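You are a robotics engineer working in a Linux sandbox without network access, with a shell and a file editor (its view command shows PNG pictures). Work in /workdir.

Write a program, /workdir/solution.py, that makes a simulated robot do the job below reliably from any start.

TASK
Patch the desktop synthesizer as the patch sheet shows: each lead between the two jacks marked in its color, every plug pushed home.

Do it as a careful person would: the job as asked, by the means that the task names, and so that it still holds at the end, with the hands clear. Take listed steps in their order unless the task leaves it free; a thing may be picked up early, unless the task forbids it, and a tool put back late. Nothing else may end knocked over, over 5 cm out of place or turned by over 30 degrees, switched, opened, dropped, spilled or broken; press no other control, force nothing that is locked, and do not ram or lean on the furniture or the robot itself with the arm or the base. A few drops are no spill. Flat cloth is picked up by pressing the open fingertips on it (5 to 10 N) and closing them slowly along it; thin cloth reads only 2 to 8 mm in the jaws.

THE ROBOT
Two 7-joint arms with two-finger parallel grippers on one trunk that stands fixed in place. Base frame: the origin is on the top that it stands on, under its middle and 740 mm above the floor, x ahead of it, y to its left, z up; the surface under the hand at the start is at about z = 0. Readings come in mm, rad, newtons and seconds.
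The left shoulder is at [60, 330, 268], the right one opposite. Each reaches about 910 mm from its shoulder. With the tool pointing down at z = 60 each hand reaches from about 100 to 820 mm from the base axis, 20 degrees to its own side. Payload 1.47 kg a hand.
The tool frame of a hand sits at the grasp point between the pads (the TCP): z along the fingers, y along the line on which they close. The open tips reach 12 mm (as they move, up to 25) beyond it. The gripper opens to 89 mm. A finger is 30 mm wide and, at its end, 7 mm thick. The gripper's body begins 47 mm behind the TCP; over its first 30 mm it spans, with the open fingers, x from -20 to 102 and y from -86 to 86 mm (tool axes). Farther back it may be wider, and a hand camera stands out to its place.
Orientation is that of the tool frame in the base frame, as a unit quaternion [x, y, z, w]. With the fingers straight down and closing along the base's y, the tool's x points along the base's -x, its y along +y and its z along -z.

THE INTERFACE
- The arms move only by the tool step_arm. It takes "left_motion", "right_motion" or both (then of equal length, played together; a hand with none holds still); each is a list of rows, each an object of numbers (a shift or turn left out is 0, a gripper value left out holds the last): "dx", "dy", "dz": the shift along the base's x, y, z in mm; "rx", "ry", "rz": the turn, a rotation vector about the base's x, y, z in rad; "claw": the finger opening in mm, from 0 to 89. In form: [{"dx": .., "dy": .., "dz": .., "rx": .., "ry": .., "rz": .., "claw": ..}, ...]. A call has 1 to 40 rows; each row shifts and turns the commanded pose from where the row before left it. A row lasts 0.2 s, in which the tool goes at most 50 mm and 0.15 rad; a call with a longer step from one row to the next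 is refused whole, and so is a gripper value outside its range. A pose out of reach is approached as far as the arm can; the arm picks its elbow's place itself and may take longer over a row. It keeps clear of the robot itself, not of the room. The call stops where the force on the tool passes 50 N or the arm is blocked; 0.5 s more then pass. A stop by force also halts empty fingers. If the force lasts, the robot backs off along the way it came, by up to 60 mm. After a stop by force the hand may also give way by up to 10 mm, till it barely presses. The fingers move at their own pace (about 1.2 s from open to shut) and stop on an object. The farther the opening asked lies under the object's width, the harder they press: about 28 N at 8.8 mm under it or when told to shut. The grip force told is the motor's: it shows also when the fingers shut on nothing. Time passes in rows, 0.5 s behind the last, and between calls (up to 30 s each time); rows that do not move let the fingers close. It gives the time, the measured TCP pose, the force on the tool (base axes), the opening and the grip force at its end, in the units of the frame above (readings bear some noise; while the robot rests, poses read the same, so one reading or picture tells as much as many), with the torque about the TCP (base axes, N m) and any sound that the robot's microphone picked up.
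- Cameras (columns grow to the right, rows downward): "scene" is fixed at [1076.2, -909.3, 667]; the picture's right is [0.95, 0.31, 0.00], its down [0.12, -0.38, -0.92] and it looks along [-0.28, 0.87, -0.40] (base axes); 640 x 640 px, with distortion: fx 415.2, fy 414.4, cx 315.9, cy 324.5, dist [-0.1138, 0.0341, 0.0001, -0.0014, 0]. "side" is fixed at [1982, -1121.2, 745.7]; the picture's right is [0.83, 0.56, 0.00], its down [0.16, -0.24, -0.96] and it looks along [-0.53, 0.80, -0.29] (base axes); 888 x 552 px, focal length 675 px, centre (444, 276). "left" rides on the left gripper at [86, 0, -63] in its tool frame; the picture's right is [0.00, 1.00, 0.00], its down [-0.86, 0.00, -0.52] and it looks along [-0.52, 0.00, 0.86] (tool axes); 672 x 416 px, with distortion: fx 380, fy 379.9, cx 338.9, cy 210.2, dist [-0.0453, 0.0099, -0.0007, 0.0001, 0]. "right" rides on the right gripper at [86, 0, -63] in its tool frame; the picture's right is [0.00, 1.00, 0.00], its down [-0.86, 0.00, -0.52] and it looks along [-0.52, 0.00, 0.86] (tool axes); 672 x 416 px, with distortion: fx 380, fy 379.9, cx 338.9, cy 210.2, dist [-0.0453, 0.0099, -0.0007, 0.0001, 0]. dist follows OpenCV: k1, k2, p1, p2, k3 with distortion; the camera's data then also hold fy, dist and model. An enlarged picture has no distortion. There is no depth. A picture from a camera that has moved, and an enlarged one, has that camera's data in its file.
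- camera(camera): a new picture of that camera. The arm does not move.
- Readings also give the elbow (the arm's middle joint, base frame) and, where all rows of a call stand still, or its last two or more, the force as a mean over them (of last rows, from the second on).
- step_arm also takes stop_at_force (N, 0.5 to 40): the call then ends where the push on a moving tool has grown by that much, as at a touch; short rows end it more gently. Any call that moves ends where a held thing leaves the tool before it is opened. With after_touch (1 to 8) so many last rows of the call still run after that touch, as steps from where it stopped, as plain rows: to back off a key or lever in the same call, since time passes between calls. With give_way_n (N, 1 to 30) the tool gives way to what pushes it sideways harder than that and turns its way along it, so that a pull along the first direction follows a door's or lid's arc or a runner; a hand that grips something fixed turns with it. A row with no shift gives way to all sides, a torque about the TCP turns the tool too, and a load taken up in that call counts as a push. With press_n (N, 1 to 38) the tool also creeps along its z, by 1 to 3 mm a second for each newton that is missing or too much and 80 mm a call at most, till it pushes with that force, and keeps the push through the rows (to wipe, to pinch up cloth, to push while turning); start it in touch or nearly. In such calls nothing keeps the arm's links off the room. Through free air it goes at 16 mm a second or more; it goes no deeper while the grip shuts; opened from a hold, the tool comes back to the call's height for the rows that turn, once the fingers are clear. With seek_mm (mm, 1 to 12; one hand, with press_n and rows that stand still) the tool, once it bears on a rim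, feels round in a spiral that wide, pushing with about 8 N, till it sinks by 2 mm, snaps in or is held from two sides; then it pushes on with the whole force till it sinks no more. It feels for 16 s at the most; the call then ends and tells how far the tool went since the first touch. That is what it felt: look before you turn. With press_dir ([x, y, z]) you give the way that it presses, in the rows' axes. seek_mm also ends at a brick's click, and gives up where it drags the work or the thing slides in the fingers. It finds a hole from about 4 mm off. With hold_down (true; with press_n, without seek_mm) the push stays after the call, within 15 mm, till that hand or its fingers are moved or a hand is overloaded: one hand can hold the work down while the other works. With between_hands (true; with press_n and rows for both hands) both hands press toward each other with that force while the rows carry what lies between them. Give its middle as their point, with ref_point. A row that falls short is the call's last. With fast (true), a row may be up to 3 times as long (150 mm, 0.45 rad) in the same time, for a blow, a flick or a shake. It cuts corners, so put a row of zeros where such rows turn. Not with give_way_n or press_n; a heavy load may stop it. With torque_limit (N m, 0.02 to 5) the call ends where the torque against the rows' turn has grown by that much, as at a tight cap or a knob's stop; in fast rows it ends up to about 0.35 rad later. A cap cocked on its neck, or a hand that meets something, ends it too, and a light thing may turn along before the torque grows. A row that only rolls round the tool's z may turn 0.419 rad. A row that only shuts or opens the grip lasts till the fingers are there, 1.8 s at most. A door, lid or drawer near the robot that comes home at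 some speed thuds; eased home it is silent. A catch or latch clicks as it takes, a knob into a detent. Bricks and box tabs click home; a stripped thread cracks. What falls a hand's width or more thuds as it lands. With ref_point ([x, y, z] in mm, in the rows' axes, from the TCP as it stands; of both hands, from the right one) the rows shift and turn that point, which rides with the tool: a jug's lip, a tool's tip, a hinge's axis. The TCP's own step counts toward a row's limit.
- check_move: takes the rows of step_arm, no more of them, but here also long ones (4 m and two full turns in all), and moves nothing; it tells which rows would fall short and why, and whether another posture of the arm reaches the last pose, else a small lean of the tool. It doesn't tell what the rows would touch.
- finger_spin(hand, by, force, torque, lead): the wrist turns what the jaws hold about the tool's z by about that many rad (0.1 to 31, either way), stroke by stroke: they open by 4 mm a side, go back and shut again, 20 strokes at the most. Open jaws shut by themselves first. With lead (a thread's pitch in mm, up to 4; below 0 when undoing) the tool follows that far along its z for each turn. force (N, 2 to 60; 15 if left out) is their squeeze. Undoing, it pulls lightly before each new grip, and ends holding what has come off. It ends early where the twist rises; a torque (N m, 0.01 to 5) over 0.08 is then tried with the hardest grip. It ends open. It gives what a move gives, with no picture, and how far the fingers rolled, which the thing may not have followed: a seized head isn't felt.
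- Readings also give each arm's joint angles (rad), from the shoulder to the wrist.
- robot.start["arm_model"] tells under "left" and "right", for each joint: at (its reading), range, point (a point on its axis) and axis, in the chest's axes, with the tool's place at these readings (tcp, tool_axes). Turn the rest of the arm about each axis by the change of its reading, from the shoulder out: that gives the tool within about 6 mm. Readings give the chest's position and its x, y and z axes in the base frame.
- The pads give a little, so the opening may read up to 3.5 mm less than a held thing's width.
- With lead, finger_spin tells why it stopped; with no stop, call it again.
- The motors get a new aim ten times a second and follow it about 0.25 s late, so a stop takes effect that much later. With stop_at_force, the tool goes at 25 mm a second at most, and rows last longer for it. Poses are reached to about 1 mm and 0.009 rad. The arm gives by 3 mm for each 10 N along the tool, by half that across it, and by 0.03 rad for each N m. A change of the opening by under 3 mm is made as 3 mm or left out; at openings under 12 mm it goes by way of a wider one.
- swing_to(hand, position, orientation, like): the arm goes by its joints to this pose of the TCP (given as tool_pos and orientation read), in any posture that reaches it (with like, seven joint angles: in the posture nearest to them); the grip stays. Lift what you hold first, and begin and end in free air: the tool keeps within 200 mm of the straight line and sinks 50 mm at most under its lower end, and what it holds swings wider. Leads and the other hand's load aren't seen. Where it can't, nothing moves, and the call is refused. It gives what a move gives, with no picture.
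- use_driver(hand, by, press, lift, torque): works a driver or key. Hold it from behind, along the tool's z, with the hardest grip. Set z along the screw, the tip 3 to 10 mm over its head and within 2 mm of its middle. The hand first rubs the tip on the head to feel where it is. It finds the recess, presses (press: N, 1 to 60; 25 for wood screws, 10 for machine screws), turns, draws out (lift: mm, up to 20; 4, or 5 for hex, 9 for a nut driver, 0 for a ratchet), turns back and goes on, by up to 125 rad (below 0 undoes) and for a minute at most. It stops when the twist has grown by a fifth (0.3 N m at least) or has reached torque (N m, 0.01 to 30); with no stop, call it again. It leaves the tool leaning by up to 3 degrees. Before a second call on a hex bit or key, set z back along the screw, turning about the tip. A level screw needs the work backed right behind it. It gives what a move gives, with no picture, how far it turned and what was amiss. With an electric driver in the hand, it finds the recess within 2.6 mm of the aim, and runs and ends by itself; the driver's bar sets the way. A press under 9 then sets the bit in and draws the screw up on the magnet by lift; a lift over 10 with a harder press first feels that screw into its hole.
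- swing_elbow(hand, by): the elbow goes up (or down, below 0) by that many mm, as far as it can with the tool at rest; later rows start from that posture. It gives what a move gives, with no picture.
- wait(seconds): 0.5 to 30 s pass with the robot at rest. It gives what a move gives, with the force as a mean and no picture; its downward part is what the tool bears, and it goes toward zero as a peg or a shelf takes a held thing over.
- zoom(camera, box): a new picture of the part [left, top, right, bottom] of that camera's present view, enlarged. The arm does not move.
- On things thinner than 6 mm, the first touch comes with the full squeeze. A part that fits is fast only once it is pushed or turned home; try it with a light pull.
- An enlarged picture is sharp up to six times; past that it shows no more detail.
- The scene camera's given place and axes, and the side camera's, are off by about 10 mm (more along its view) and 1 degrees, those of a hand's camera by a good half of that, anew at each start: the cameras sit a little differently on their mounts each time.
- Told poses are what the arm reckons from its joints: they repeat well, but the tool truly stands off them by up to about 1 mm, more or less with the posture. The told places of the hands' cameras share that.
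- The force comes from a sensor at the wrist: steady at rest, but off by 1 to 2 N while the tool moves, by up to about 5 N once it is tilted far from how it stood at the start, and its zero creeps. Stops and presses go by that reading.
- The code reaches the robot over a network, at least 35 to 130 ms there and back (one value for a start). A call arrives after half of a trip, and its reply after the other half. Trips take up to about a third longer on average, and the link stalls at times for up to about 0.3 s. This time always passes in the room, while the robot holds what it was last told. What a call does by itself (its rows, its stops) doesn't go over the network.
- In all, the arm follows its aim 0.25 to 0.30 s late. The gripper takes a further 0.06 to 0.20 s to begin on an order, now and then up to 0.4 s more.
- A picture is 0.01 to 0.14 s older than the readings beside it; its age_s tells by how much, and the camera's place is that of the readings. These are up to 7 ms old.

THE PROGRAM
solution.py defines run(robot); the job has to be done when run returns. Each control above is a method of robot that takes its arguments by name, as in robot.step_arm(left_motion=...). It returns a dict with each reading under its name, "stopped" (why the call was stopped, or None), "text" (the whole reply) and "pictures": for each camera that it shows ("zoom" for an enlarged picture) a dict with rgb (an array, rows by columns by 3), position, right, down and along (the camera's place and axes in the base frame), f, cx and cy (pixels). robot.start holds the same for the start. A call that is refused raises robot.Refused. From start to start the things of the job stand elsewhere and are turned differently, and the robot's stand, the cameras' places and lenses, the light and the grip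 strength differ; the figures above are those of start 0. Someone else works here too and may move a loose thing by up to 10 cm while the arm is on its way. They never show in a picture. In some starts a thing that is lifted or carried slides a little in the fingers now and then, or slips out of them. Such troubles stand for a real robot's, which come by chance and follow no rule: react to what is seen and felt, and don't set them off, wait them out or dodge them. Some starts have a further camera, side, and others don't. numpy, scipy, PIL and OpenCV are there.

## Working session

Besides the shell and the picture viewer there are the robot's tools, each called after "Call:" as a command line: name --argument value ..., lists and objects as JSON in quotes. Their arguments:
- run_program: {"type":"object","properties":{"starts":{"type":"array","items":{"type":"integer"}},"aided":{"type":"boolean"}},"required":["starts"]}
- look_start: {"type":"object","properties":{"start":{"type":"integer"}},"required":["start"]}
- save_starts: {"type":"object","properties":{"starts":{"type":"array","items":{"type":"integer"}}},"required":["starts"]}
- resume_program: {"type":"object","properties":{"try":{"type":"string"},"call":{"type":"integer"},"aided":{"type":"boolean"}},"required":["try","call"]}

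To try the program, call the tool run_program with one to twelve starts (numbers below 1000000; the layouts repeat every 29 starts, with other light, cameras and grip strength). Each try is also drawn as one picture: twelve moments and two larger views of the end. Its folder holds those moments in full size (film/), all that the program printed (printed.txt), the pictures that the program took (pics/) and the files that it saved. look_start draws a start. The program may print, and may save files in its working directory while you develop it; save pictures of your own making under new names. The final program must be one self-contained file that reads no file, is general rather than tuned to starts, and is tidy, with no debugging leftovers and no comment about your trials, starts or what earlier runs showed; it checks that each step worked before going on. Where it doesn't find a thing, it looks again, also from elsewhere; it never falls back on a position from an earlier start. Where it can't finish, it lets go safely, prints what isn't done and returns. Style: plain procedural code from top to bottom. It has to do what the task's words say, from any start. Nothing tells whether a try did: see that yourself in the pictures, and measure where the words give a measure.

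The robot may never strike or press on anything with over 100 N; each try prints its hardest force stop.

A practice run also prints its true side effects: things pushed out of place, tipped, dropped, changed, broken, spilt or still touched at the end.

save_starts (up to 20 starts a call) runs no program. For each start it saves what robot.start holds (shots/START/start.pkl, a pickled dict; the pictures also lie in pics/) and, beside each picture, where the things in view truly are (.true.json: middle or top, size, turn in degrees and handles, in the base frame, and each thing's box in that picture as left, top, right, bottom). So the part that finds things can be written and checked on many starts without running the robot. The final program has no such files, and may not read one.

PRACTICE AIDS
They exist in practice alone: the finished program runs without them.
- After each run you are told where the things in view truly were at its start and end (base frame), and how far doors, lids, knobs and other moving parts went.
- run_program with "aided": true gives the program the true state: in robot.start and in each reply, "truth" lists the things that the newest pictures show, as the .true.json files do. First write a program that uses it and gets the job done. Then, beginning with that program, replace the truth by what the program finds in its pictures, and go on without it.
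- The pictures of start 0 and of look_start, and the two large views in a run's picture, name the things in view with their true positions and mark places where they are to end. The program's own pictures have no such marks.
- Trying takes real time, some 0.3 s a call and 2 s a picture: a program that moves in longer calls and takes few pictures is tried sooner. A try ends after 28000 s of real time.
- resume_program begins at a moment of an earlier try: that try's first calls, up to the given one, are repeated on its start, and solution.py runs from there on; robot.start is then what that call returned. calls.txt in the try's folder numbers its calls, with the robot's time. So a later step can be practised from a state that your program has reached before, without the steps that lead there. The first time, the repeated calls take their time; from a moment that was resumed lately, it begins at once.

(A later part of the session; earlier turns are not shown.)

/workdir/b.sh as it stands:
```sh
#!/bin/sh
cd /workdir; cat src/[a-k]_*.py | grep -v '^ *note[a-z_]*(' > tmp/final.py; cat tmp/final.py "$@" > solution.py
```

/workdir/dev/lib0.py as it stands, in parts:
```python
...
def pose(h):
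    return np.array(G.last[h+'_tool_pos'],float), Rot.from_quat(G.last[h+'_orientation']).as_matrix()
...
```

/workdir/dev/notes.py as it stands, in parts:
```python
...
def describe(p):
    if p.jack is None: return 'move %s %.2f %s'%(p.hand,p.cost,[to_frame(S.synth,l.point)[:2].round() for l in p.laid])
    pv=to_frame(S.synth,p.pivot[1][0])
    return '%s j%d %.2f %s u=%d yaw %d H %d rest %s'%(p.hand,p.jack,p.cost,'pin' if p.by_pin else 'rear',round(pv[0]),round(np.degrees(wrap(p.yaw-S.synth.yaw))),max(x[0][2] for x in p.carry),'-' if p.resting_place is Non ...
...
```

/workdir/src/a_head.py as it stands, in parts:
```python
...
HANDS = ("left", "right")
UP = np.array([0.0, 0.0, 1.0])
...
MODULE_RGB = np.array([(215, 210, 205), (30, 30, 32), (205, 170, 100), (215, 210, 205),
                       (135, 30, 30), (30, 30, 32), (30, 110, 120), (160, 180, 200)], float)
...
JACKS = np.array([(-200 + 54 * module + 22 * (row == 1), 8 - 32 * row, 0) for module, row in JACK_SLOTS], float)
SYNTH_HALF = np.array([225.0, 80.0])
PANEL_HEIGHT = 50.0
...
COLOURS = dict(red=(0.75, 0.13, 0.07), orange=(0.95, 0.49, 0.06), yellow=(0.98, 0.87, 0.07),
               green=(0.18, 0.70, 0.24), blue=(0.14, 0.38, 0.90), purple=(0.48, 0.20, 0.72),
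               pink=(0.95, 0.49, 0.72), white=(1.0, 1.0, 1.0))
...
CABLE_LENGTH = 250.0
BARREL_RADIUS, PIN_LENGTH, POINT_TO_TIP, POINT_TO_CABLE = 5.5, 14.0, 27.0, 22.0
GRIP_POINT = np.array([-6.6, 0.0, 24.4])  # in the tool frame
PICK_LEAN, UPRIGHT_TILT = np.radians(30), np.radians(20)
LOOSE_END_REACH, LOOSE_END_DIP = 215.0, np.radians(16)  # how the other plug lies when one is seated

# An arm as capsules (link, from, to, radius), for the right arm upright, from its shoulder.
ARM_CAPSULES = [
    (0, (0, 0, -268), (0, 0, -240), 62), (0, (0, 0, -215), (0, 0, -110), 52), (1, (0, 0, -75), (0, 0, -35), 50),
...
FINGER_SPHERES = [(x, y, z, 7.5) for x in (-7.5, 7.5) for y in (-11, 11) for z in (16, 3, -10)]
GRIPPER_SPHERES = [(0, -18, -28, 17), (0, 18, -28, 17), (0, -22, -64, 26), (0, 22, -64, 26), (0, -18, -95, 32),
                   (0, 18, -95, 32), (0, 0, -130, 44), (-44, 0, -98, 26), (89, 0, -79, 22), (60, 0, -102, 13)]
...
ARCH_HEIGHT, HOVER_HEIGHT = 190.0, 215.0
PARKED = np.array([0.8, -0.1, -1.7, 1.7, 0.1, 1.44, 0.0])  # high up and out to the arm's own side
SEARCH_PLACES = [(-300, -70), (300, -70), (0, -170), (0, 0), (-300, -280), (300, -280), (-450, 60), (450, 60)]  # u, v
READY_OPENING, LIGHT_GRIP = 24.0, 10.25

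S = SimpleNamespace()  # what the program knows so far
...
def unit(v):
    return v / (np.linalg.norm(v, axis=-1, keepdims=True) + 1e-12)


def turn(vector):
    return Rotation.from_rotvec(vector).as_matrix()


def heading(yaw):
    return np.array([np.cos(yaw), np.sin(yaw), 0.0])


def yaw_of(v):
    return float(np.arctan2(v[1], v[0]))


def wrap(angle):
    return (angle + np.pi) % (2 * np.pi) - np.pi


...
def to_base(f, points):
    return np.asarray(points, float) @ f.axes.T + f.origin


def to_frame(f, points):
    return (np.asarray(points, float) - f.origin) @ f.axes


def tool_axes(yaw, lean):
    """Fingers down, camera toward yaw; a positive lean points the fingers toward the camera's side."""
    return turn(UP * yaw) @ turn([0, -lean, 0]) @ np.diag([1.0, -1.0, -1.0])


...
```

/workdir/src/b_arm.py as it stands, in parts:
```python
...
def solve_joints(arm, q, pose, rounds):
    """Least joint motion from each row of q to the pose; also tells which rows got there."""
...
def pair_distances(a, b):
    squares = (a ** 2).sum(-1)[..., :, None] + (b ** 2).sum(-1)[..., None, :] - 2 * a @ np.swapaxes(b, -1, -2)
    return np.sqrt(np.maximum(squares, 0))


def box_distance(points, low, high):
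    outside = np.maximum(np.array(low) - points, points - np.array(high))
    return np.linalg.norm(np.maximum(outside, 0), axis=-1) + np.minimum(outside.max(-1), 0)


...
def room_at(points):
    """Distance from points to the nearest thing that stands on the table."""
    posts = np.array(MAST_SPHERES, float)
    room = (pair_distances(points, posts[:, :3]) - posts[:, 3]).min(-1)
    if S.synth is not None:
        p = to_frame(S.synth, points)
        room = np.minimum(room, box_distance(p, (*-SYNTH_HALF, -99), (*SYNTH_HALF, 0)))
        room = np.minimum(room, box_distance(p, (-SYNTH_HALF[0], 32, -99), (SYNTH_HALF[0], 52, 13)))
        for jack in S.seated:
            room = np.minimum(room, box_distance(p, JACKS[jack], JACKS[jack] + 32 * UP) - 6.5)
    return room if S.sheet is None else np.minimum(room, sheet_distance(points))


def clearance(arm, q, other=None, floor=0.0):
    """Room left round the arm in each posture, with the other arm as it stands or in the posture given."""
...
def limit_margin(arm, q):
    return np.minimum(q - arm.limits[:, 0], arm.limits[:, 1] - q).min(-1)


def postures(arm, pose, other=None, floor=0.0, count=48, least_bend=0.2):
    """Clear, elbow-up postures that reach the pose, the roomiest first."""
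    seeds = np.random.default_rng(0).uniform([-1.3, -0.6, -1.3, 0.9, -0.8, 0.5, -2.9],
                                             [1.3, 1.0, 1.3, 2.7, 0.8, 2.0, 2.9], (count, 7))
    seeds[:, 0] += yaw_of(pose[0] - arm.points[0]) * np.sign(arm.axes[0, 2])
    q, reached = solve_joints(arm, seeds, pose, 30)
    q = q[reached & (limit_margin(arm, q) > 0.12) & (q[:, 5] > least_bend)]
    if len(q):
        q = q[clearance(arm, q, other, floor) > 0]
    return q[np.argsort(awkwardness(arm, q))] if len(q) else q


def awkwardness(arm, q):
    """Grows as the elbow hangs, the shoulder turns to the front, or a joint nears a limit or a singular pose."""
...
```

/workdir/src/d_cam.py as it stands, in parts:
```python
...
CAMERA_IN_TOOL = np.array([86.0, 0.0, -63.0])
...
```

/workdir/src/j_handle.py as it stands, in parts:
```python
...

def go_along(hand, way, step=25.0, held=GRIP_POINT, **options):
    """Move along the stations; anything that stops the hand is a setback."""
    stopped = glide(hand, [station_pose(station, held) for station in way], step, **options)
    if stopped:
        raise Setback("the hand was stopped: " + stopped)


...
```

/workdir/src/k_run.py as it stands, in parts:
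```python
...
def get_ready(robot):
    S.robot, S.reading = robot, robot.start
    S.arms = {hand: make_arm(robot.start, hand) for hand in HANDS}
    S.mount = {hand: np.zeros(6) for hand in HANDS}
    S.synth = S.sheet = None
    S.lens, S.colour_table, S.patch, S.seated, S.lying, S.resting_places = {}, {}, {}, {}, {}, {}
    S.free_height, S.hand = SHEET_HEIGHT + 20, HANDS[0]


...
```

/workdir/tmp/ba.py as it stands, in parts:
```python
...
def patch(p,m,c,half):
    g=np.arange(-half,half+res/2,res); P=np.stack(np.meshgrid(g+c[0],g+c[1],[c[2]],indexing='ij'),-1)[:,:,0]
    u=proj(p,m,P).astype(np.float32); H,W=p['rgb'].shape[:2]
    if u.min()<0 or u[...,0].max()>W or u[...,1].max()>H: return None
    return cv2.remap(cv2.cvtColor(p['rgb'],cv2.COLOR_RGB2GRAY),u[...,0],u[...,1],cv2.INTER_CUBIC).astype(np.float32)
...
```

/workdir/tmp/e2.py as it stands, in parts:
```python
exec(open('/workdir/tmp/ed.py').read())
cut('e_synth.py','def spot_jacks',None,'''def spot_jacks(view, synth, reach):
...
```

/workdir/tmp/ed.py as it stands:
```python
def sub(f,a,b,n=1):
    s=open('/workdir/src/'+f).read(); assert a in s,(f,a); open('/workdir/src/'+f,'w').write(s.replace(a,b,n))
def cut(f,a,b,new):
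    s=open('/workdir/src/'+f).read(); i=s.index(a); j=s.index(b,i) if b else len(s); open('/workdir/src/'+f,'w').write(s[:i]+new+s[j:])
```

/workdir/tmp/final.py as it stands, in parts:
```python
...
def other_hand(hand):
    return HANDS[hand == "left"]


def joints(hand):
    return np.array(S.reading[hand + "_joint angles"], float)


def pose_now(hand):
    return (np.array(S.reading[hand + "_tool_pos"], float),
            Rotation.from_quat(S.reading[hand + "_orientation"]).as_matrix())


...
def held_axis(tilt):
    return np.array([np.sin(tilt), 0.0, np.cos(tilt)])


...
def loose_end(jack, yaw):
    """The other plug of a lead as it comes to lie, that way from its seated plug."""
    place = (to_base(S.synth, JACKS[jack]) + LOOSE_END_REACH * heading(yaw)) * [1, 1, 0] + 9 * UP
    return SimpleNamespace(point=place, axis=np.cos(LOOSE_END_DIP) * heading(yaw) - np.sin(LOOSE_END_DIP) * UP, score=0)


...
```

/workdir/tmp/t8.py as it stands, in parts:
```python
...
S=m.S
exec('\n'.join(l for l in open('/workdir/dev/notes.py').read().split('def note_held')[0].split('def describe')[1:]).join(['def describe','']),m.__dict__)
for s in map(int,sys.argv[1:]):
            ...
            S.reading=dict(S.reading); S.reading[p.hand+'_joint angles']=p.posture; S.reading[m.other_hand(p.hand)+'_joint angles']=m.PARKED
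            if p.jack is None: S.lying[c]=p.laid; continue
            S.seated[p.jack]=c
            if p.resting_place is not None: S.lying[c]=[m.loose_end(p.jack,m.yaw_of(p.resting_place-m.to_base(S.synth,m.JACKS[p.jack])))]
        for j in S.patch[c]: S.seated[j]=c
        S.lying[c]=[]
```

```bash
cd /workdir && cp -r src tmp/src_019 && cat > src/i_plan.py <<'E'

# ---------------------------------------------------------------- planning a plug's way
#
# A plug is picked up lying and is stood up in the fingers by pushing its pin against a wall of the synthesizer.
# Only then does the gripper fit between the seated plugs.  A station is (place of the fingertips, yaw, lean).

def station_pose(station):
    axes = tool_axes(*station[1:])
    return station[0] - axes @ FINGERTIPS, axes


def holding(point, place, yaw, lean):
    """The station that has this point of the tool at that place."""
    return place + tool_axes(yaw, lean) @ (FINGERTIPS - point), yaw, lean


def station_now(hand):
    position, axes = pose_now(hand)
    yaw = yaw_of(axes[:, 1]) + np.pi / 2
    return position + axes @ FINGERTIPS, yaw, np.arcsin(axes[:, 2] @ heading(yaw))


def raised(station, height):
    return np.r_[station[0][:2], height], station[1], station[2]


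def foot_of(hand):
    return S.arms[hand].points[0] * [1, 1, 0]


def wrist_turn(hand, station):
    return wrap(station[1] - yaw_of(station[0] - foot_of(hand)))


def way_through(hand, stations):
    """Stations in short steps; the way goes round the arm's foot and keeps the wrist off its stop."""
    foot, way = foot_of(hand), []
    for a, b in zip(stations, stations[1:]):
        turns = wrist_turn(hand, a), wrist_turn(hand, b)
        radii = [min(260, np.linalg.norm((s[0] - foot)[:2])) for s in (a, b)]
        steps = int(np.ceil(max(np.linalg.norm(b[0] - a[0]) / 40, abs(turns[1] - turns[0]) / 0.25,
                                abs(b[2] - a[2]) / 0.15, 1)))
        for share in np.arange(1, steps + 1) / steps:
            out = a[0] + (b[0] - a[0]) * share - foot
            out[:2] *= max(1, np.interp(share, (0, 1), radii) / np.linalg.norm(out[:2]))
            way.append((foot + out, yaw_of(out) + np.interp(share, (0, 1), turns), a[2] + (b[2] - a[2]) * share))
    return way


def strain_at(hand, stations, count=12):
    """The least awkwardness with which the arm takes each station; infinite where it cannot."""
    arm = S.arms[hand]
    positions, axes = (np.repeat(part, count, 0) for part in zip(*map(station_pose, stations)))
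    q, good = solve_joints(arm, first_guesses(arm, positions, count), (positions, axes), 22)
    strain = np.full(len(q), np.inf)
    for rows in np.array_split(np.flatnonzero(good & (limit_margin(arm, q) > 0.14)), len(q) // 400 + 1):
        if len(rows):
            strain[rows] = np.where(clearance(arm, q[rows], PARKED) > 0, awkwardness(arm, q[rows]), np.inf)
    return strain.reshape(-1, count).min(1)


def follow(hand, tracks, stations):
    """Let the arm follow stations from each (first posture, present posture, worst awkwardness) that can."""
    first, q, worst = tracks
    arm = S.arms[hand]
    for station in stations:
        if len(q):
            q, reached = solve_joints(arm, q, station_pose(station), 5)
            good = reached & (limit_margin(arm, q) > 0.14) & (clearance(arm, q, PARKED) > 0)
            first, q, worst = first[good], q[good], np.maximum(worst, awkwardness(arm, q))[good]
    return first, q, worst


def first_tracks(hand, pick, standing):
    """Postures over the plug, unlike each other, followed down to it; or only the present one."""
    over = raised(pick, HOVER_HEIGHT)
    if standing:
        q = joints(hand)[None]
        return follow(hand, (q, q, np.zeros(1)), way_through(hand, [station_now(hand), over, pick]))
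    starts = []
    for q in postures(S.arms[hand], station_pose(over), PARKED, ARCH_HEIGHT, 72):
        if all(np.abs(q - other).max() > 0.25 for other in starts):
            starts.append(q)
    starts = np.array(starts[:14]).reshape(-1, 7)
    return follow(hand, (starts, starts, np.zeros(len(starts))), way_through(hand, [over, pick]))


def dip_of(plug):
    return np.arcsin(-plug.axis[2])


def grips_on(plug):
    """The pads take only a short piece of the barrel, so that it can turn: with their front edge or rear corner."""
    place, dip, grips = plug.point - (PINCH_TO_TIP - POINT_TO_TIP) * plug.axis, dip_of(plug), []
    for pinch, lean in ((EDGE_PINCH, min(0, np.pi / 2 - UPRIGHT_TILT - dip)), (CORNER_PINCH, np.pi / 2 - WALL_TILT - dip)):
        if pinch is EDGE_PINCH or 0 < lean < 0.7:
            grips.append(SimpleNamespace(pinch=pinch, tilt=np.pi / 2 - dip - lean,
                                         pick=holding(pinch, place, yaw_of(plug.axis), lean)))
    return grips


def wall_spots():
    """Places on the top edge of the front and of the ends, each with the yaw that faces the wall."""
    spots = [(u, -SYNTH_HALF[1], np.pi / 2) for u in range(-200, 201, 25)]
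    spots += [(end * SYNTH_HALF[0], v, np.pi * (end > 0)) for end in (-1, 1) for v in (-55, -25, 5)]
    return [(to_base(S.synth, [u, v, 0]), S.synth.yaw + yaw) for u, v, yaw in spots]


def pivot_stations(spot, pinch, tilt):
    """Before the push against the wall, on its way, at its end, and clear of the wall again."""
    (place, yaw), first_lean = spot, min(0, WALL_TILT - tilt)
    return [holding(pinch, place - gap * heading(yaw) + height * UP, yaw, lean)
            for gap, height, lean in ((38, 7, first_lean), (26, 7, first_lean), (11.5, 8, 0), (32, 16, 0))]


def jack_station(jack, yaw, height, tip, tilt=UPRIGHT_TILT):
    """The plug upright, with its tip so high over the jack."""
    return holding(tip, to_base(S.synth, JACKS[jack] + UP * height), yaw, -tilt)


def upright_tip(pinch):
    return pinch + PINCH_TO_TIP * held_axis(UPRIGHT_TILT)


def seated_jack(colour):
    return next((jack for jack in S.patch[colour] if jack in S.seated), None)


def arch_points():
    """Points along the cables that rise from the seated plugs."""
    points, angle = [np.array([[0, 0, -999.0]])], np.linspace(0, np.pi, 13)[:, None]
    for colour in set(S.seated.values()):
        ends = JACKS[[jack for jack in S.seated if S.seated[jack] == colour]]
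        height = 0.45 * np.sqrt(max(CABLE_LENGTH ** 2 - (np.ptp(ends, axis=0) ** 2).sum(), 0)) if len(ends) == 2 else 30
        points.append(ends[0] + (ends[-1] - ends[0]) * (1 - np.cos(angle)) / 2 + UP * (35 + height * np.sin(angle)))
    return to_base(S.synth, np.concatenate(points))


def brushing(station, arches):
    """How much the gripper would push into the cables; the camera, which can hook them, counts most."""
    position, axes = station_pose(station)
    spheres = np.array(FINGER_SPHERES + GRIPPER_SPHERES, float)
    depth = spheres[:, 3] + 15 - pair_distances(spheres[:, :3] @ axes.T + position, arches).min(1)
    return np.maximum(depth, 0) @ np.where(spheres[:, 0] > 50, 4, 1) / 150


def hidden(station, jack, arches):
    """How near the seated plugs and their cables come to the camera's line of sight to the jack."""
    position, axes = station_pose(station)
    sight = np.linspace(position + axes @ CAMERA_IN_TOOL, to_base(S.synth, JACKS[jack]), 20)
    things = np.concatenate([arches] + [to_base(S.synth, JACKS[[j]] + [[0, 0, 8], [0, 0, 22]]) for j in S.seated])
    return max(0, 18 - pair_distances(sight, things).min()) / 6


def winding(hand, stations, other_end):
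    """The cable leaves the fingers away from the camera: the cost of its going round them, station by station."""
    cost, before = 0, None
    for station in stations:
        wrist, toward = wrist_turn(hand, station), yaw_of(other_end - station[0])
        yaw = yaw_of(station[0] - foot_of(hand)) + wrist
        if before is None:
            angle = wrap(yaw + np.pi - toward)
        else:
            angle = angle + yaw - before[0] - wrap(toward - before[1])
            cost = cost + 0.1 * np.abs(yaw - before[0]) + np.where(np.abs(wrist) > 3.05, np.inf, 0)
        cost = cost + np.interp(np.abs(angle), (0, 1.9, 2.6, 3.3, 6.5), (0, 0.25, 1, 3.5, 7))
        before = yaw, toward
    return cost


def remembered(key, work):
    """Work a thing out only once for each state of the panel."""
    key = key, frozenset(S.seated), tuple(np.round(S.synth.origin / 15))
    if key not in S.memory:
        S.memory[key] = work()
    return S.memory[key]


def seating_costs(hand, grip, jack, other_end, tethered):
    """What speaks against each wall spot (rows) and each yaw at the jack (columns), with the lead's other end there."""
    spots, tip, tilt = wall_spots(), upright_tip(grip.pinch), round(grip.tilt / 0.1) * 0.1

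    def at_the_walls():
        stations = [station for spot in spots for station in pivot_stations(spot, grip.pinch, tilt)[1:3]]
        arches = arch_points()
        return (strain_at(hand, stations).reshape(-1, 2).max(1)[:, None],
                np.reshape([brushing(station, arches) for station in stations], (-1, 2)).sum(1)[:, None])

    def at_the_jack():
        stations, arches = [jack_station(jack, yaw, -PIN_LENGTH, tip) for yaw in S.synth.yaw + JACK_YAWS], arch_points()
        return strain_at(hand, stations), np.array([brushing(s, arches) + hidden(s, jack, arches) for s in stations])

    walls = remembered((hand, grip.pinch[0], "walls", tilt), at_the_walls)
    lasts = remembered((hand, grip.pinch[0], "jack", jack), at_the_jack)
    places, yaws = (np.array(part)[:, None] for part in zip(*spots))
    places, hole = places - 38 * heading(yaws), to_base(S.synth, JACKS[jack])
    span, (shortest, longest) = np.linalg.norm((places - other_end)[..., :2], axis=-1), (70, 155) if tethered else (150, 230)
    cost = np.maximum(0, np.maximum(shortest - span, span - longest)) / 35 + np.where(span > longest + 30, np.inf, 0)
    cost = cost + np.linalg.norm(places - hole, axis=-1) / 400
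    cost = cost + winding(hand, [grip.pick] * tethered + [(places, yaws), (hole, S.synth.yaw + JACK_YAWS)], other_end)
    return cost + walls[1] + lasts[1], np.maximum(walls[0], lasts[0])


def feet_distance(points):
    return pair_distances(np.atleast_2d(points)[:, :2], np.array([(0, 0)] + [foot_of(h)[:2] for h in HANDS])).min()


def on_table(place):
    return cv2.pointPolygonTest(S.table, place[:2], True) > -10


def crowding(points, colour):
    """Grows as the points near the other leads that lie about."""
    others = [np.linspace(p[0].point, p[-1].point, 20) for c, p in S.lying.items() if c != colour and p]
    nearest = min([pair_distances(np.atleast_2d(points), line).min() for line in others], default=70)
    return max(0, 70 - nearest) / 30


def lying_plug(place, yaw):
    return SimpleNamespace(point=place, axis=np.cos(LOOSE_END_DIP) * heading(yaw) - np.sin(LOOSE_END_DIP) * UP, score=0)


def resting_places(jack, colour):
    """Where the loose end may lie, on the table or the panel, while its other plug sits in the jack: (cost, place)."""
    hole, arches, places = to_base(S.synth, JACKS[jack]), arch_points(), []
    others = arches[np.linalg.norm((arches - hole)[:, :2], axis=1) > 5, :2]
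    spots = [JACKS[jack] + LOOSE_END_REACH * heading(angle) for angle in np.radians(np.arange(0, 360, 15))]
    spots = [spot - PANEL_HEIGHT * UP for spot in spots if spot[1] < SYNTH_HALF[1]]
    spots += [np.array([JACKS[jack, 0] + way * LOOSE_END_REACH, -26, 0]) for way in (-1, 1)]
    for spot in spots:
        place, cost = to_base(S.synth, spot + 9 * UP), 0.0
        if spot[2] == 0:
            shades = MODULE_RGB[np.clip((spot[0] + [196, 216, 236]) // 54, 0, 7).astype(int)]
            free, cost = abs(spot[0]) < 185, 0.4 + 0.8 * np.mean(unit(shades) @ unit(np.array(COLOURS[colour])) > 0.97)
            cost += 2 * (colour == "white")
        else:
            free = room_at(place[None])[0] > 40 and feet_distance(place) > 120 and on_table(place)
        gaps = pair_distances(np.linspace(hole, place, 8)[3:, :2], others).min(1, initial=999)
        if free and gaps[-1] > 70:
            places.append((cost + crowding(place, colour) + max(0, 30 - gaps.min()) / 20, place))
    return places


def sequel_costs(colour, jack, ends):
    """With the jack taken, what it would cost to seat each loose end (place, yaw), however it comes to lie about there."""
    seated, S.seated = S.seated, {**S.seated, jack: colour}
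    second, anchor = next(j for j in S.patch[colour] if j != jack), to_base(S.synth, JACKS[jack])
    plugs = [lying_plug(place + turn(UP * yaw)[:, :2] @ shift, yaw + twist) for place, yaw in ends
             for shift, twist in (((0, 0), 0), ((18, 18), 0.4), ((-10, -22), -0.4))]
    grips = [grip for plug in plugs for grip in grips_on(plug)]
    costs = np.full(len(grips), HOPELESS)
    for hand in HANDS:
        for k, strain in enumerate(strain_at(hand, [grip.pick for grip in grips], 8)):
            if strain < np.inf:
                cost, later = seating_costs(hand, grips[k], second, anchor, True)
                costs[k] = min(costs[k], (cost + np.maximum(strain, later)).min())
    S.seated = seated
    return costs.reshape(len(ends), 3, -1).min(2).mean(1)


def laid_yaw(place, spot, jack):
    """A lead's far plug points away from where its cable was drawn."""
    drawn, radial = yaw_of(place - spot[0] + 38 * heading(spot[1])), yaw_of(place - to_base(S.synth, JACKS[jack]))
    return drawn + 0.25 * wrap(radial - drawn)


def first_plug_places(colour, jack):
    """For each resting place of the far plug: (the place, its cost for each wall spot)."""
    places, spots = resting_places(jack, colour), wall_spots()
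    keys = [[(k, round(laid_yaw(place, spot, jack) / 0.35)) if np.linalg.norm(place - spot[0]) < 290 else None
             for spot in spots] for k, (_, place) in enumerate(places)]
    wanted = sorted({key for row in keys for key in row} - {None})
    if not wanted:
        return []
    sequels = dict(zip(wanted, sequel_costs(colour, jack, [(places[k][1], 0.35 * step) for k, step in wanted])))
    return [(place, np.array([cost + sequels.get(key, np.inf) for key in row])[:, None])
            for (cost, place), row in zip(places, keys)]


def carry_stations(pick, pivot, resting_place, height):
    """From the pick to over the pivot; a lead that hangs free is laid down on the way."""
    lifted, last = raised(pick, pick[0][2] + 30), raised(pivot, 85)
    if resting_place is None:
        height = max(115, pick[0][2] + 55 + 80 * (brushing(pick, arch_points()) > 0.2))
        return [pick, lifted, raised(pick, height), raised((*pivot[:2], 0), height), last]
    high = raised((pick[0] - 60 * heading(pick[1]), pick[1], 0), height)
    over = resting_place + 65 * heading(pivot[1])
    lowering = [(over + share * (pivot[0] - over) * [1, 1, 0] + rise * UP, pivot[1], 0)
                for share, rise in ((0, 285), (0.3, 235), (0.75, 135))]
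    return [pick, lifted, high, raised(lowering[0], height), *lowering, last]


def transfer_stations(pivot_end, over_jack, arches):
    """From the pivot to just over the jack, high enough to pass the cables on the way."""
    near = pair_distances(arches[:, :2], np.linspace(pivot_end[0], over_jack[0], 10)[:, :2]).min(1) < 35
    height = np.clip(arches[near, 2].max(initial=0) + 35, 135, 225)
    return [pivot_end, raised(pivot_end, height), raised(over_jack, height), over_jack]


def hanging_clear(way, arches, flip=0.0):
    """Whether a lead that hangs from the fingers passes everything on the level part of the way."""
    top = max(s[0][2] for s in way)
    points = np.array([s[0] - reach * heading(s[1] + flip) - UP * drop for s in way if s[0][2] > top - 1
                       for reach, drop in ((65, 60), (70, 130), (70, 200), (70, 255))])
    feet = pair_distances(points[:, :2], np.array([foot_of(hand)[:2] for hand in HANDS]))
    return min(room_at(points).min() - 25, feet.min() - 90, pair_distances(points, arches).min() - 45) > 0


def plan_carry(hand, tracks, pick, pivot, resting_place, arches):
    """The tracks that get through the pivot and the way there; None for the way where there is none."""
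    for height in (330, 390, 470):
        way = way_through(hand, carry_stations(pick, pivot[0], resting_place, height))
        if resting_place is None or hanging_clear(way, arches):
            tracks = follow(hand, tracks, way + way_through(hand, way[-1:] + pivot))
            return tracks, way if len(tracks[0]) else None
    return tracks, None


def seating_choices(colour, plugs, standing):
    """Every way to seat one of the plugs, as (hoped cost, cost without strain, taking, jack, far end, wall spot, yaw)."""
    anchor, choices = seated_jack(colour), []
    if anchor is None:
        ends = [(jack, *end) for jack in S.patch[colour]
                for end in remembered(("first", jack), lambda jack=jack: first_plug_places(colour, jack))]
    else:
        ends = [(jack, to_base(S.synth, JACKS[anchor]), 0) for jack in S.patch[colour] if jack != anchor]
    for hand in [standing] if standing else HANDS:
        switch = 0.3 * (np.abs(joints(other_hand(hand)) - PARKED).max() > 0.35)
        for plug, grip in ((plug, grip) for plug in plugs for grip in grips_on(plug)):
            taking = SimpleNamespace(hand=hand, plug=plug, grip=grip, tracks=first_tracks(hand, grip.pick, standing),
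                                     carries={})
            for jack, end, end_cost in ends if len(taking.tracks[0]) else []:
                cost, strain = seating_costs(hand, grip, jack, end, anchor is not None)
                cost = cost + end_cost + switch + GRIP_COST[int(grip.pinch is EDGE_PINCH)]
                hope = cost + np.maximum(strain, taking.tracks[2].min())
                choices += [(hope[at], cost[at], taking, jack, end, *at) for at in zip(*np.nonzero(hope < np.inf))]
    return sorted(choices, key=lambda choice: choice[0])


def plan_plug(colour, plugs, standing=None):
    """The best plan found to seat one of these plugs, or None; a standing hand starts from its present posture."""
    arches, spots, best, effort = arch_points(), wall_spots(), None, 0
    for hope, cost, taking, jack, end, spot, last in seating_choices(colour, plugs, standing):
        if effort > 400 or best and (hope > best.cost - 0.1 or effort > 60):
            break
        hand, grip, yaw = taking.hand, taking.grip, S.synth.yaw + JACK_YAWS[last]
        pivot, resting_place = pivot_stations(spots[spot], grip.pinch, grip.tilt), end if seated_jack(colour) is None else None
        if (spot, *end) not in taking.carries:
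            taking.carries[(spot, *end)] = plan_carry(hand, taking.tracks, grip.pick, pivot, resting_place, arches)
            effort += 1
        tracks, carry = taking.carries[(spot, *end)]
        if carry is not None:
            over, home = (jack_station(jack, yaw, height, upright_tip(grip.pinch)) for height in (9, -PIN_LENGTH))
            stations = transfer_stations(pivot[-1], over, arches) + [home, raised(home, HOVER_HEIGHT)]
            first, _, worst = follow(hand, tracks, way_through(hand, stations))
            effort += 0.5
            if len(first) and (best is None or cost + worst.min() < best.cost):
                laid = [] if resting_place is None else [lying_plug(end, laid_yaw(end, spots[spot], jack))]
                best = SimpleNamespace(cost=cost + worst.min(), hand=hand, posture=first[worst.argmin()], carry=carry,
                                       plug=taking.plug, pick=grip.pick, grip=grip, spot=spots[spot], jack=jack,
                                       yaw=yaw, laid=laid)
    return best


def laying_places(colour):
    """Where to put a lead down for a better pick: (cost, held plug's place, its yaw, the far plug's place or None)."""
    jack = seated_jack(colour)
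    if jack is not None:
        places = resting_places(jack, colour)
        ends = [(place, yaw_of(place - to_base(S.synth, JACKS[jack]))) for _, place in places]
        sequels = remembered(("second", jack), lambda: sequel_costs(colour, jack, ends)) if ends else []
        return [(cost + sequel, *end, None) for (cost, _), end, sequel in zip(places, ends, sequels)]
    lines = [np.linspace(far, far + (CABLE_LENGTH + 2 * POINT_TO_CABLE) * heading(S.synth.yaw + angle), 12)
             for u in range(-180, 181, 60) for v in (-135, -170, -205) for angle in np.radians([0, 20, -20, 180, 160, 200])
             for far in [to_base(S.synth, [u, v, BARREL_RADIUS - PANEL_HEIGHT])]]
    lines = [line for line in lines if room_at(line).min() > 25 and feet_distance(line) > 90 and on_table(line[-1])]
    if not lines:
        return []
    picks = [grips_on(lying_plug(line[0], yaw_of(line[0] - line[-1])))[0].pick for line in lines]
    strains = np.min([strain_at(hand, picks) for hand in HANDS], 0)
    return [(strain + 0.3 * crowding(line, colour), line[-1], yaw_of(line[-1] - line[0]), line[0])
            for strain, line in zip(strains, lines) if strain < np.inf]


def plan_move(colour, plugs, standing=None):
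    """A plan to take a plug in any grip and lay its lead down where it can be picked up properly, or None."""
    arches, places, choices, best = arch_points(), laying_places(colour), [], None
    for hand in [standing] if standing else HANDS:
        for plug in plugs:
            for flip, lean in ((flip, lean) for flip in (0, np.pi) for lean in (0, 0.4, -0.4)):
                pick = holding(np.array([-22 * lean, 0, 19 + 6 * abs(lean)]), plug.point, yaw_of(plug.axis) + flip, lean)
                tracks = first_tracks(hand, pick, standing)
                if len(tracks[0]):
                    choices += [(place[0] + abs(lean), hand, plug, pick, flip, tracks, place[1:]) for place in places]
    for cost, hand, plug, pick, flip, tracks, (place, yaw, far) in sorted(choices, key=lambda c: c[0] + c[5][2].min())[:150]:
        if best and cost + tracks[2].min() > best.cost - 0.1:
            break
        down = place + UP * (3 + POINT_TO_TIP * abs(plug.axis[2])), yaw + flip, pick[2]
        for height in (330, 390, 470) if far is not None else (max(115, pick[0][2] + 60),):
            stations = [pick, raised(pick, height), raised(down, height), down]
            if far is not None:
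                stations[2:3] = [(far + reach * heading(yaw) + z * UP, *down[1:])
                                 for reach, z in ((65, height), (65, 285), (180, 170), (262, 75))]
            way = way_through(hand, stations)
            if far is None or hanging_clear(way, arches, flip):
                first, _, worst = follow(hand, tracks, way + way_through(hand, [down, raised(down, HOVER_HEIGHT)]))
                if len(first) and (best is None or cost + worst.min() < best.cost):
                    laid = [lying_plug(place, yaw)] + ([] if far is None else [lying_plug(far, yaw + np.pi)])
                    best = SimpleNamespace(cost=cost + worst.min(), hand=hand, posture=first[worst.argmin()],
                                           carry=way, plug=plug, pick=pick, jack=None, laid=laid)
                break
    return best
E
cat > tmp/e3.py <<'E'
exec(open('/workdir/tmp/ed.py').read())
cut('a_head.py','GRIP_POINT =','\n# An arm as','''LOOSE_END_REACH, LOOSE_END_DIP = 195.0, np.radians(17)  # how the other plug lies when one is seated

# Points of the tool, and a held plug's tilt from the fingers' way: when it meets a wall, and when it has stood up.
FINGERTIPS = np.array([0.0, 0.0, 25.0])
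EDGE_PINCH, CORNER_PINCH, PINCH_TO_TIP = np.array([7.0, 0.0, 19.0]), np.array([-11.0, 0.0, 22.0]), 32.0
WALL_TILT, UPRIGHT_TILT = np.radians(60), np.radians(20)
JACK_YAWS = np.radians(np.arange(0, 360, 20))
GRIP_COST = (0.0, 0.0)
HOPELESS = 8.0
''')
sub('a_head.py','READY_OPENING, LIGHT_GRIP = 24.0, 10.25','READY_OPENING = 24.0')
sub('a_head.py','return np.array([np.cos(yaw), np.sin(yaw), 0.0])','return np.stack([np.cos(yaw), np.sin(yaw), np.zeros_like(yaw, float)], -1)')
sub('a_head.py','return float(np.arctan2(v[1], v[0]))','return np.arctan2(v[..., 1], v[..., 0])')
sub('b_arm.py','''box_distance(p, (-SYNTH_HALF[0], 32, -99), (SYNTH_HALF[0], 52, 13)))''','''box_distance(p, (-216, 26, -99), (216, 54, 17)))  # the knobs''')
cut('b_arm.py','def postures','    q = q[reached','''def first_guesses(arm, positions, count):
    """Postures to start solving from: count different ones for each run of positions."""
    seeds = np.random.default_rng(0).uniform([-1.3, -0.6, -1.3, 0.9, -0.8, 0.5, 0], [1.3, 1.0, 1.3, 2.7, 0.8, 2.0, 0], (count, 7))
    seeds[:, 6] = np.linspace(-2.6, 2.6, count)
    seeds = np.tile(seeds, (len(positions) // count, 1))
    seeds[:, 0] += yaw_of(positions - arm.points[0]) * np.sign(arm.axes[0, 2])
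    return seeds


def postures(arm, pose, other=None, floor=0.0, count=48):
    """Clear, elbow-up postures that reach the pose, the roomiest first."""
    q, reached = solve_joints(arm, first_guesses(arm, np.tile(pose[0], (count, 1)), count), pose, 30)
''')
sub('b_arm.py','(q[:, 5] > least_bend)','(q[:, 5] > 0.2)')
sub('k_run.py','S.resting_places = {}','S.memory = {}')
s=open('/workdir/dev/notes.py').read(); i=s.index('    pv=to_frame'); j=s.index('def note_held')
open('/workdir/dev/notes.py','w').write(s[:i]+'''    pv=to_frame(S.synth,p.spot[0]); rel=lambda y:round(np.degrees(wrap(y-S.synth.yaw)))
    return '%s j%d %.2f %s%d wall(%d,%d) yaw %d H %d %s'%(p.hand,p.jack,p.cost,'edge' if p.grip.pinch[0]>0 else 'corner',np.degrees(p.grip.tilt),round(pv[0]),round(pv[1]),rel(p.yaw),max(x[0][2] for x in p.carry),'' if not p.laid else 'rest %s %d'%(to_frame(S.synth,p.laid[0].point).round(),rel(yaw_of(p.laid[0].axis))))
'''+s[j:])
s=open('/workdir/tmp/t8.py').read()
s=s.replace("            if p.resting_place is not None: S.lying[c]=[m.loose_end(p.jack,m.yaw_of(p.resting_place-m.to_base(S.synth,m.JACKS[p.jack])))]\n","            S.lying[c]=p.laid\n")
open('/workdir/tmp/t8.py','w').write(s)
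E
python3 tmp/e3.py && sed -i 's/, held=GRIP_POINT//' src/j_handle.py && ./b.sh dev/truth.py && (python3 tmp/t8.py 1 > tmp/o1.txt 2>&1 & python3 tmp/t8.py 0; wait; cat tmp/o1.txt)
```

```text
start 0 feet [ 214.9  347.4 -445.   342.3]
  red    left j1 2.74 corner59 wall(-200,-80) yaw 120 H 330 rest [ -62. -194.  -41.] -33 5.5s
  red    right j2 1.82 edge73 wall(-75,-80) yaw 60 H 115  0.4s
  orange right j5 3.57 edge90 wall(0,-80) yaw 80 H 330 rest [-142. -180.  -41.] -144 4.7s
  orange right j4 2.62 corner59 wall(0,-80) yaw -100 H 115  0.3s
  yellow left j3 4.82 edge90 wall(-50,-80) yaw 80 H 330 rest [-174. -212.  -41.] -133 5.9s
  yellow right j8 2.22 edge73 wall(0,-80) yaw 20 H 115  0.3s
  green  right j7 3.23 edge90 wall(0,-80) yaw 0 H 330 rest [-190. -225.  -41.] -143 5.5s
  green  right j10 1.73 edge73 wall(50,-80) yaw 40 H 115  0.3s
  pink   left j9 4.86 corner59 wall(50,-80) yaw -120 H 343 rest [157. -26.   9.] 33 5.7s
  pink   right j14 1.89 corner59 wall(75,-80) yaw 40 H 115  0.3s
  purple right j12 5.45 edge90 wall(50,-80) yaw 40 H 330 rest [ -82. -225.  -41.] -136 7.9s
  purple left j13 3.82 edge73 wall(-75,-80) yaw 140 H 115  0.5s
  blue   left j11 5.32 edge90 wall(125,-80) yaw 80 H 330 rest [ -12. -212.  -41.] -135 4.6s
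  blue   left j17 3.67 edge73 wall(-75,-80) yaw -20 H 115  0.2s
  white  left j18 3.78 edge90 wall(225,5) yaw 160 H 330 rest [ 276. -161.  -41.] -79 3.8s
  white  left j15 2.48 edge73 wall(225,-55) yaw -100 H 115  0.2s
start 1 feet [-530.5 -140.4  128.  -184. ]
  white  right j15 9.62 edge90 wall(-150,-80) yaw 100 H 330 rest [ -28. -225.  -41.] -61 4.0s
  white  move left 6.37 [array([-125.,  -26.])] 0.7s
  white  left j18 2.32 edge73 wall(-50,-80) yaw 140 H 115  0.3s
  blue   right j11 8.68 corner59 wall(-200,-80) yaw 60 H 390 rest [ -60. -193.  -41.] -51 3.4s
  blue   move left 6.33 [array([ -60., -193.])] 0.8s
  blue   left j17 6.89 corner59 wall(-75,-80) yaw 100 H 115  0.4s
  purple left j12 4.31 edge90 wall(-25,-80) yaw 100 H 343 rest [-179.  -26.    9.] 155 3.4s
  purple left j13 1.58 edge73 wall(-125,-80) yaw 100 H 115  0.2s
  pink   right j14 8.99 corner59 wall(-225,-55) yaw 60 H 343 rest [-103.  -26.    9.] 53 2.0s
  pink   left j9 2.15 edge73 wall(-25,-80) yaw 120 H 115  0.2s
  green  left j7 4.12 edge90 wall(-100,-80) yaw 80 H 330 rest [-280. -106.  -41.] -179 3.4s
  green  right j10 2.44 edge73 wall(-200,-80) yaw 100 H 115  0.3s
  yellow move right 1.49 [array([-336.,  -69.]), array([ -60., -170.])] 4.2s
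  yellow right j3 5.59 edge73 wall(-125,-80) yaw 100 H 330 rest [ -74. -212.  -41.] -65 0.9s
  yellow left j8 3.59 edge73 wall(-75,-80) yaw 100 H 115  0.3s
  orange right j5 5.27 edge90 wall(-150,-80) yaw 100 H 330 rest [-280.  -42.  -41.] 161 3.9s
  orange right j4 2.24 edge73 wall(-175,-80) yaw -140 H 115  0.3s
  red    right j1 3.09 corner59 wall(-200,-80) yaw 120 H 330 rest [ -62. -194.  -41.] -33 4.3s
  red    right j2 4.65 corner59 wall(-225,5) yaw -160 H 115  0.3s
```

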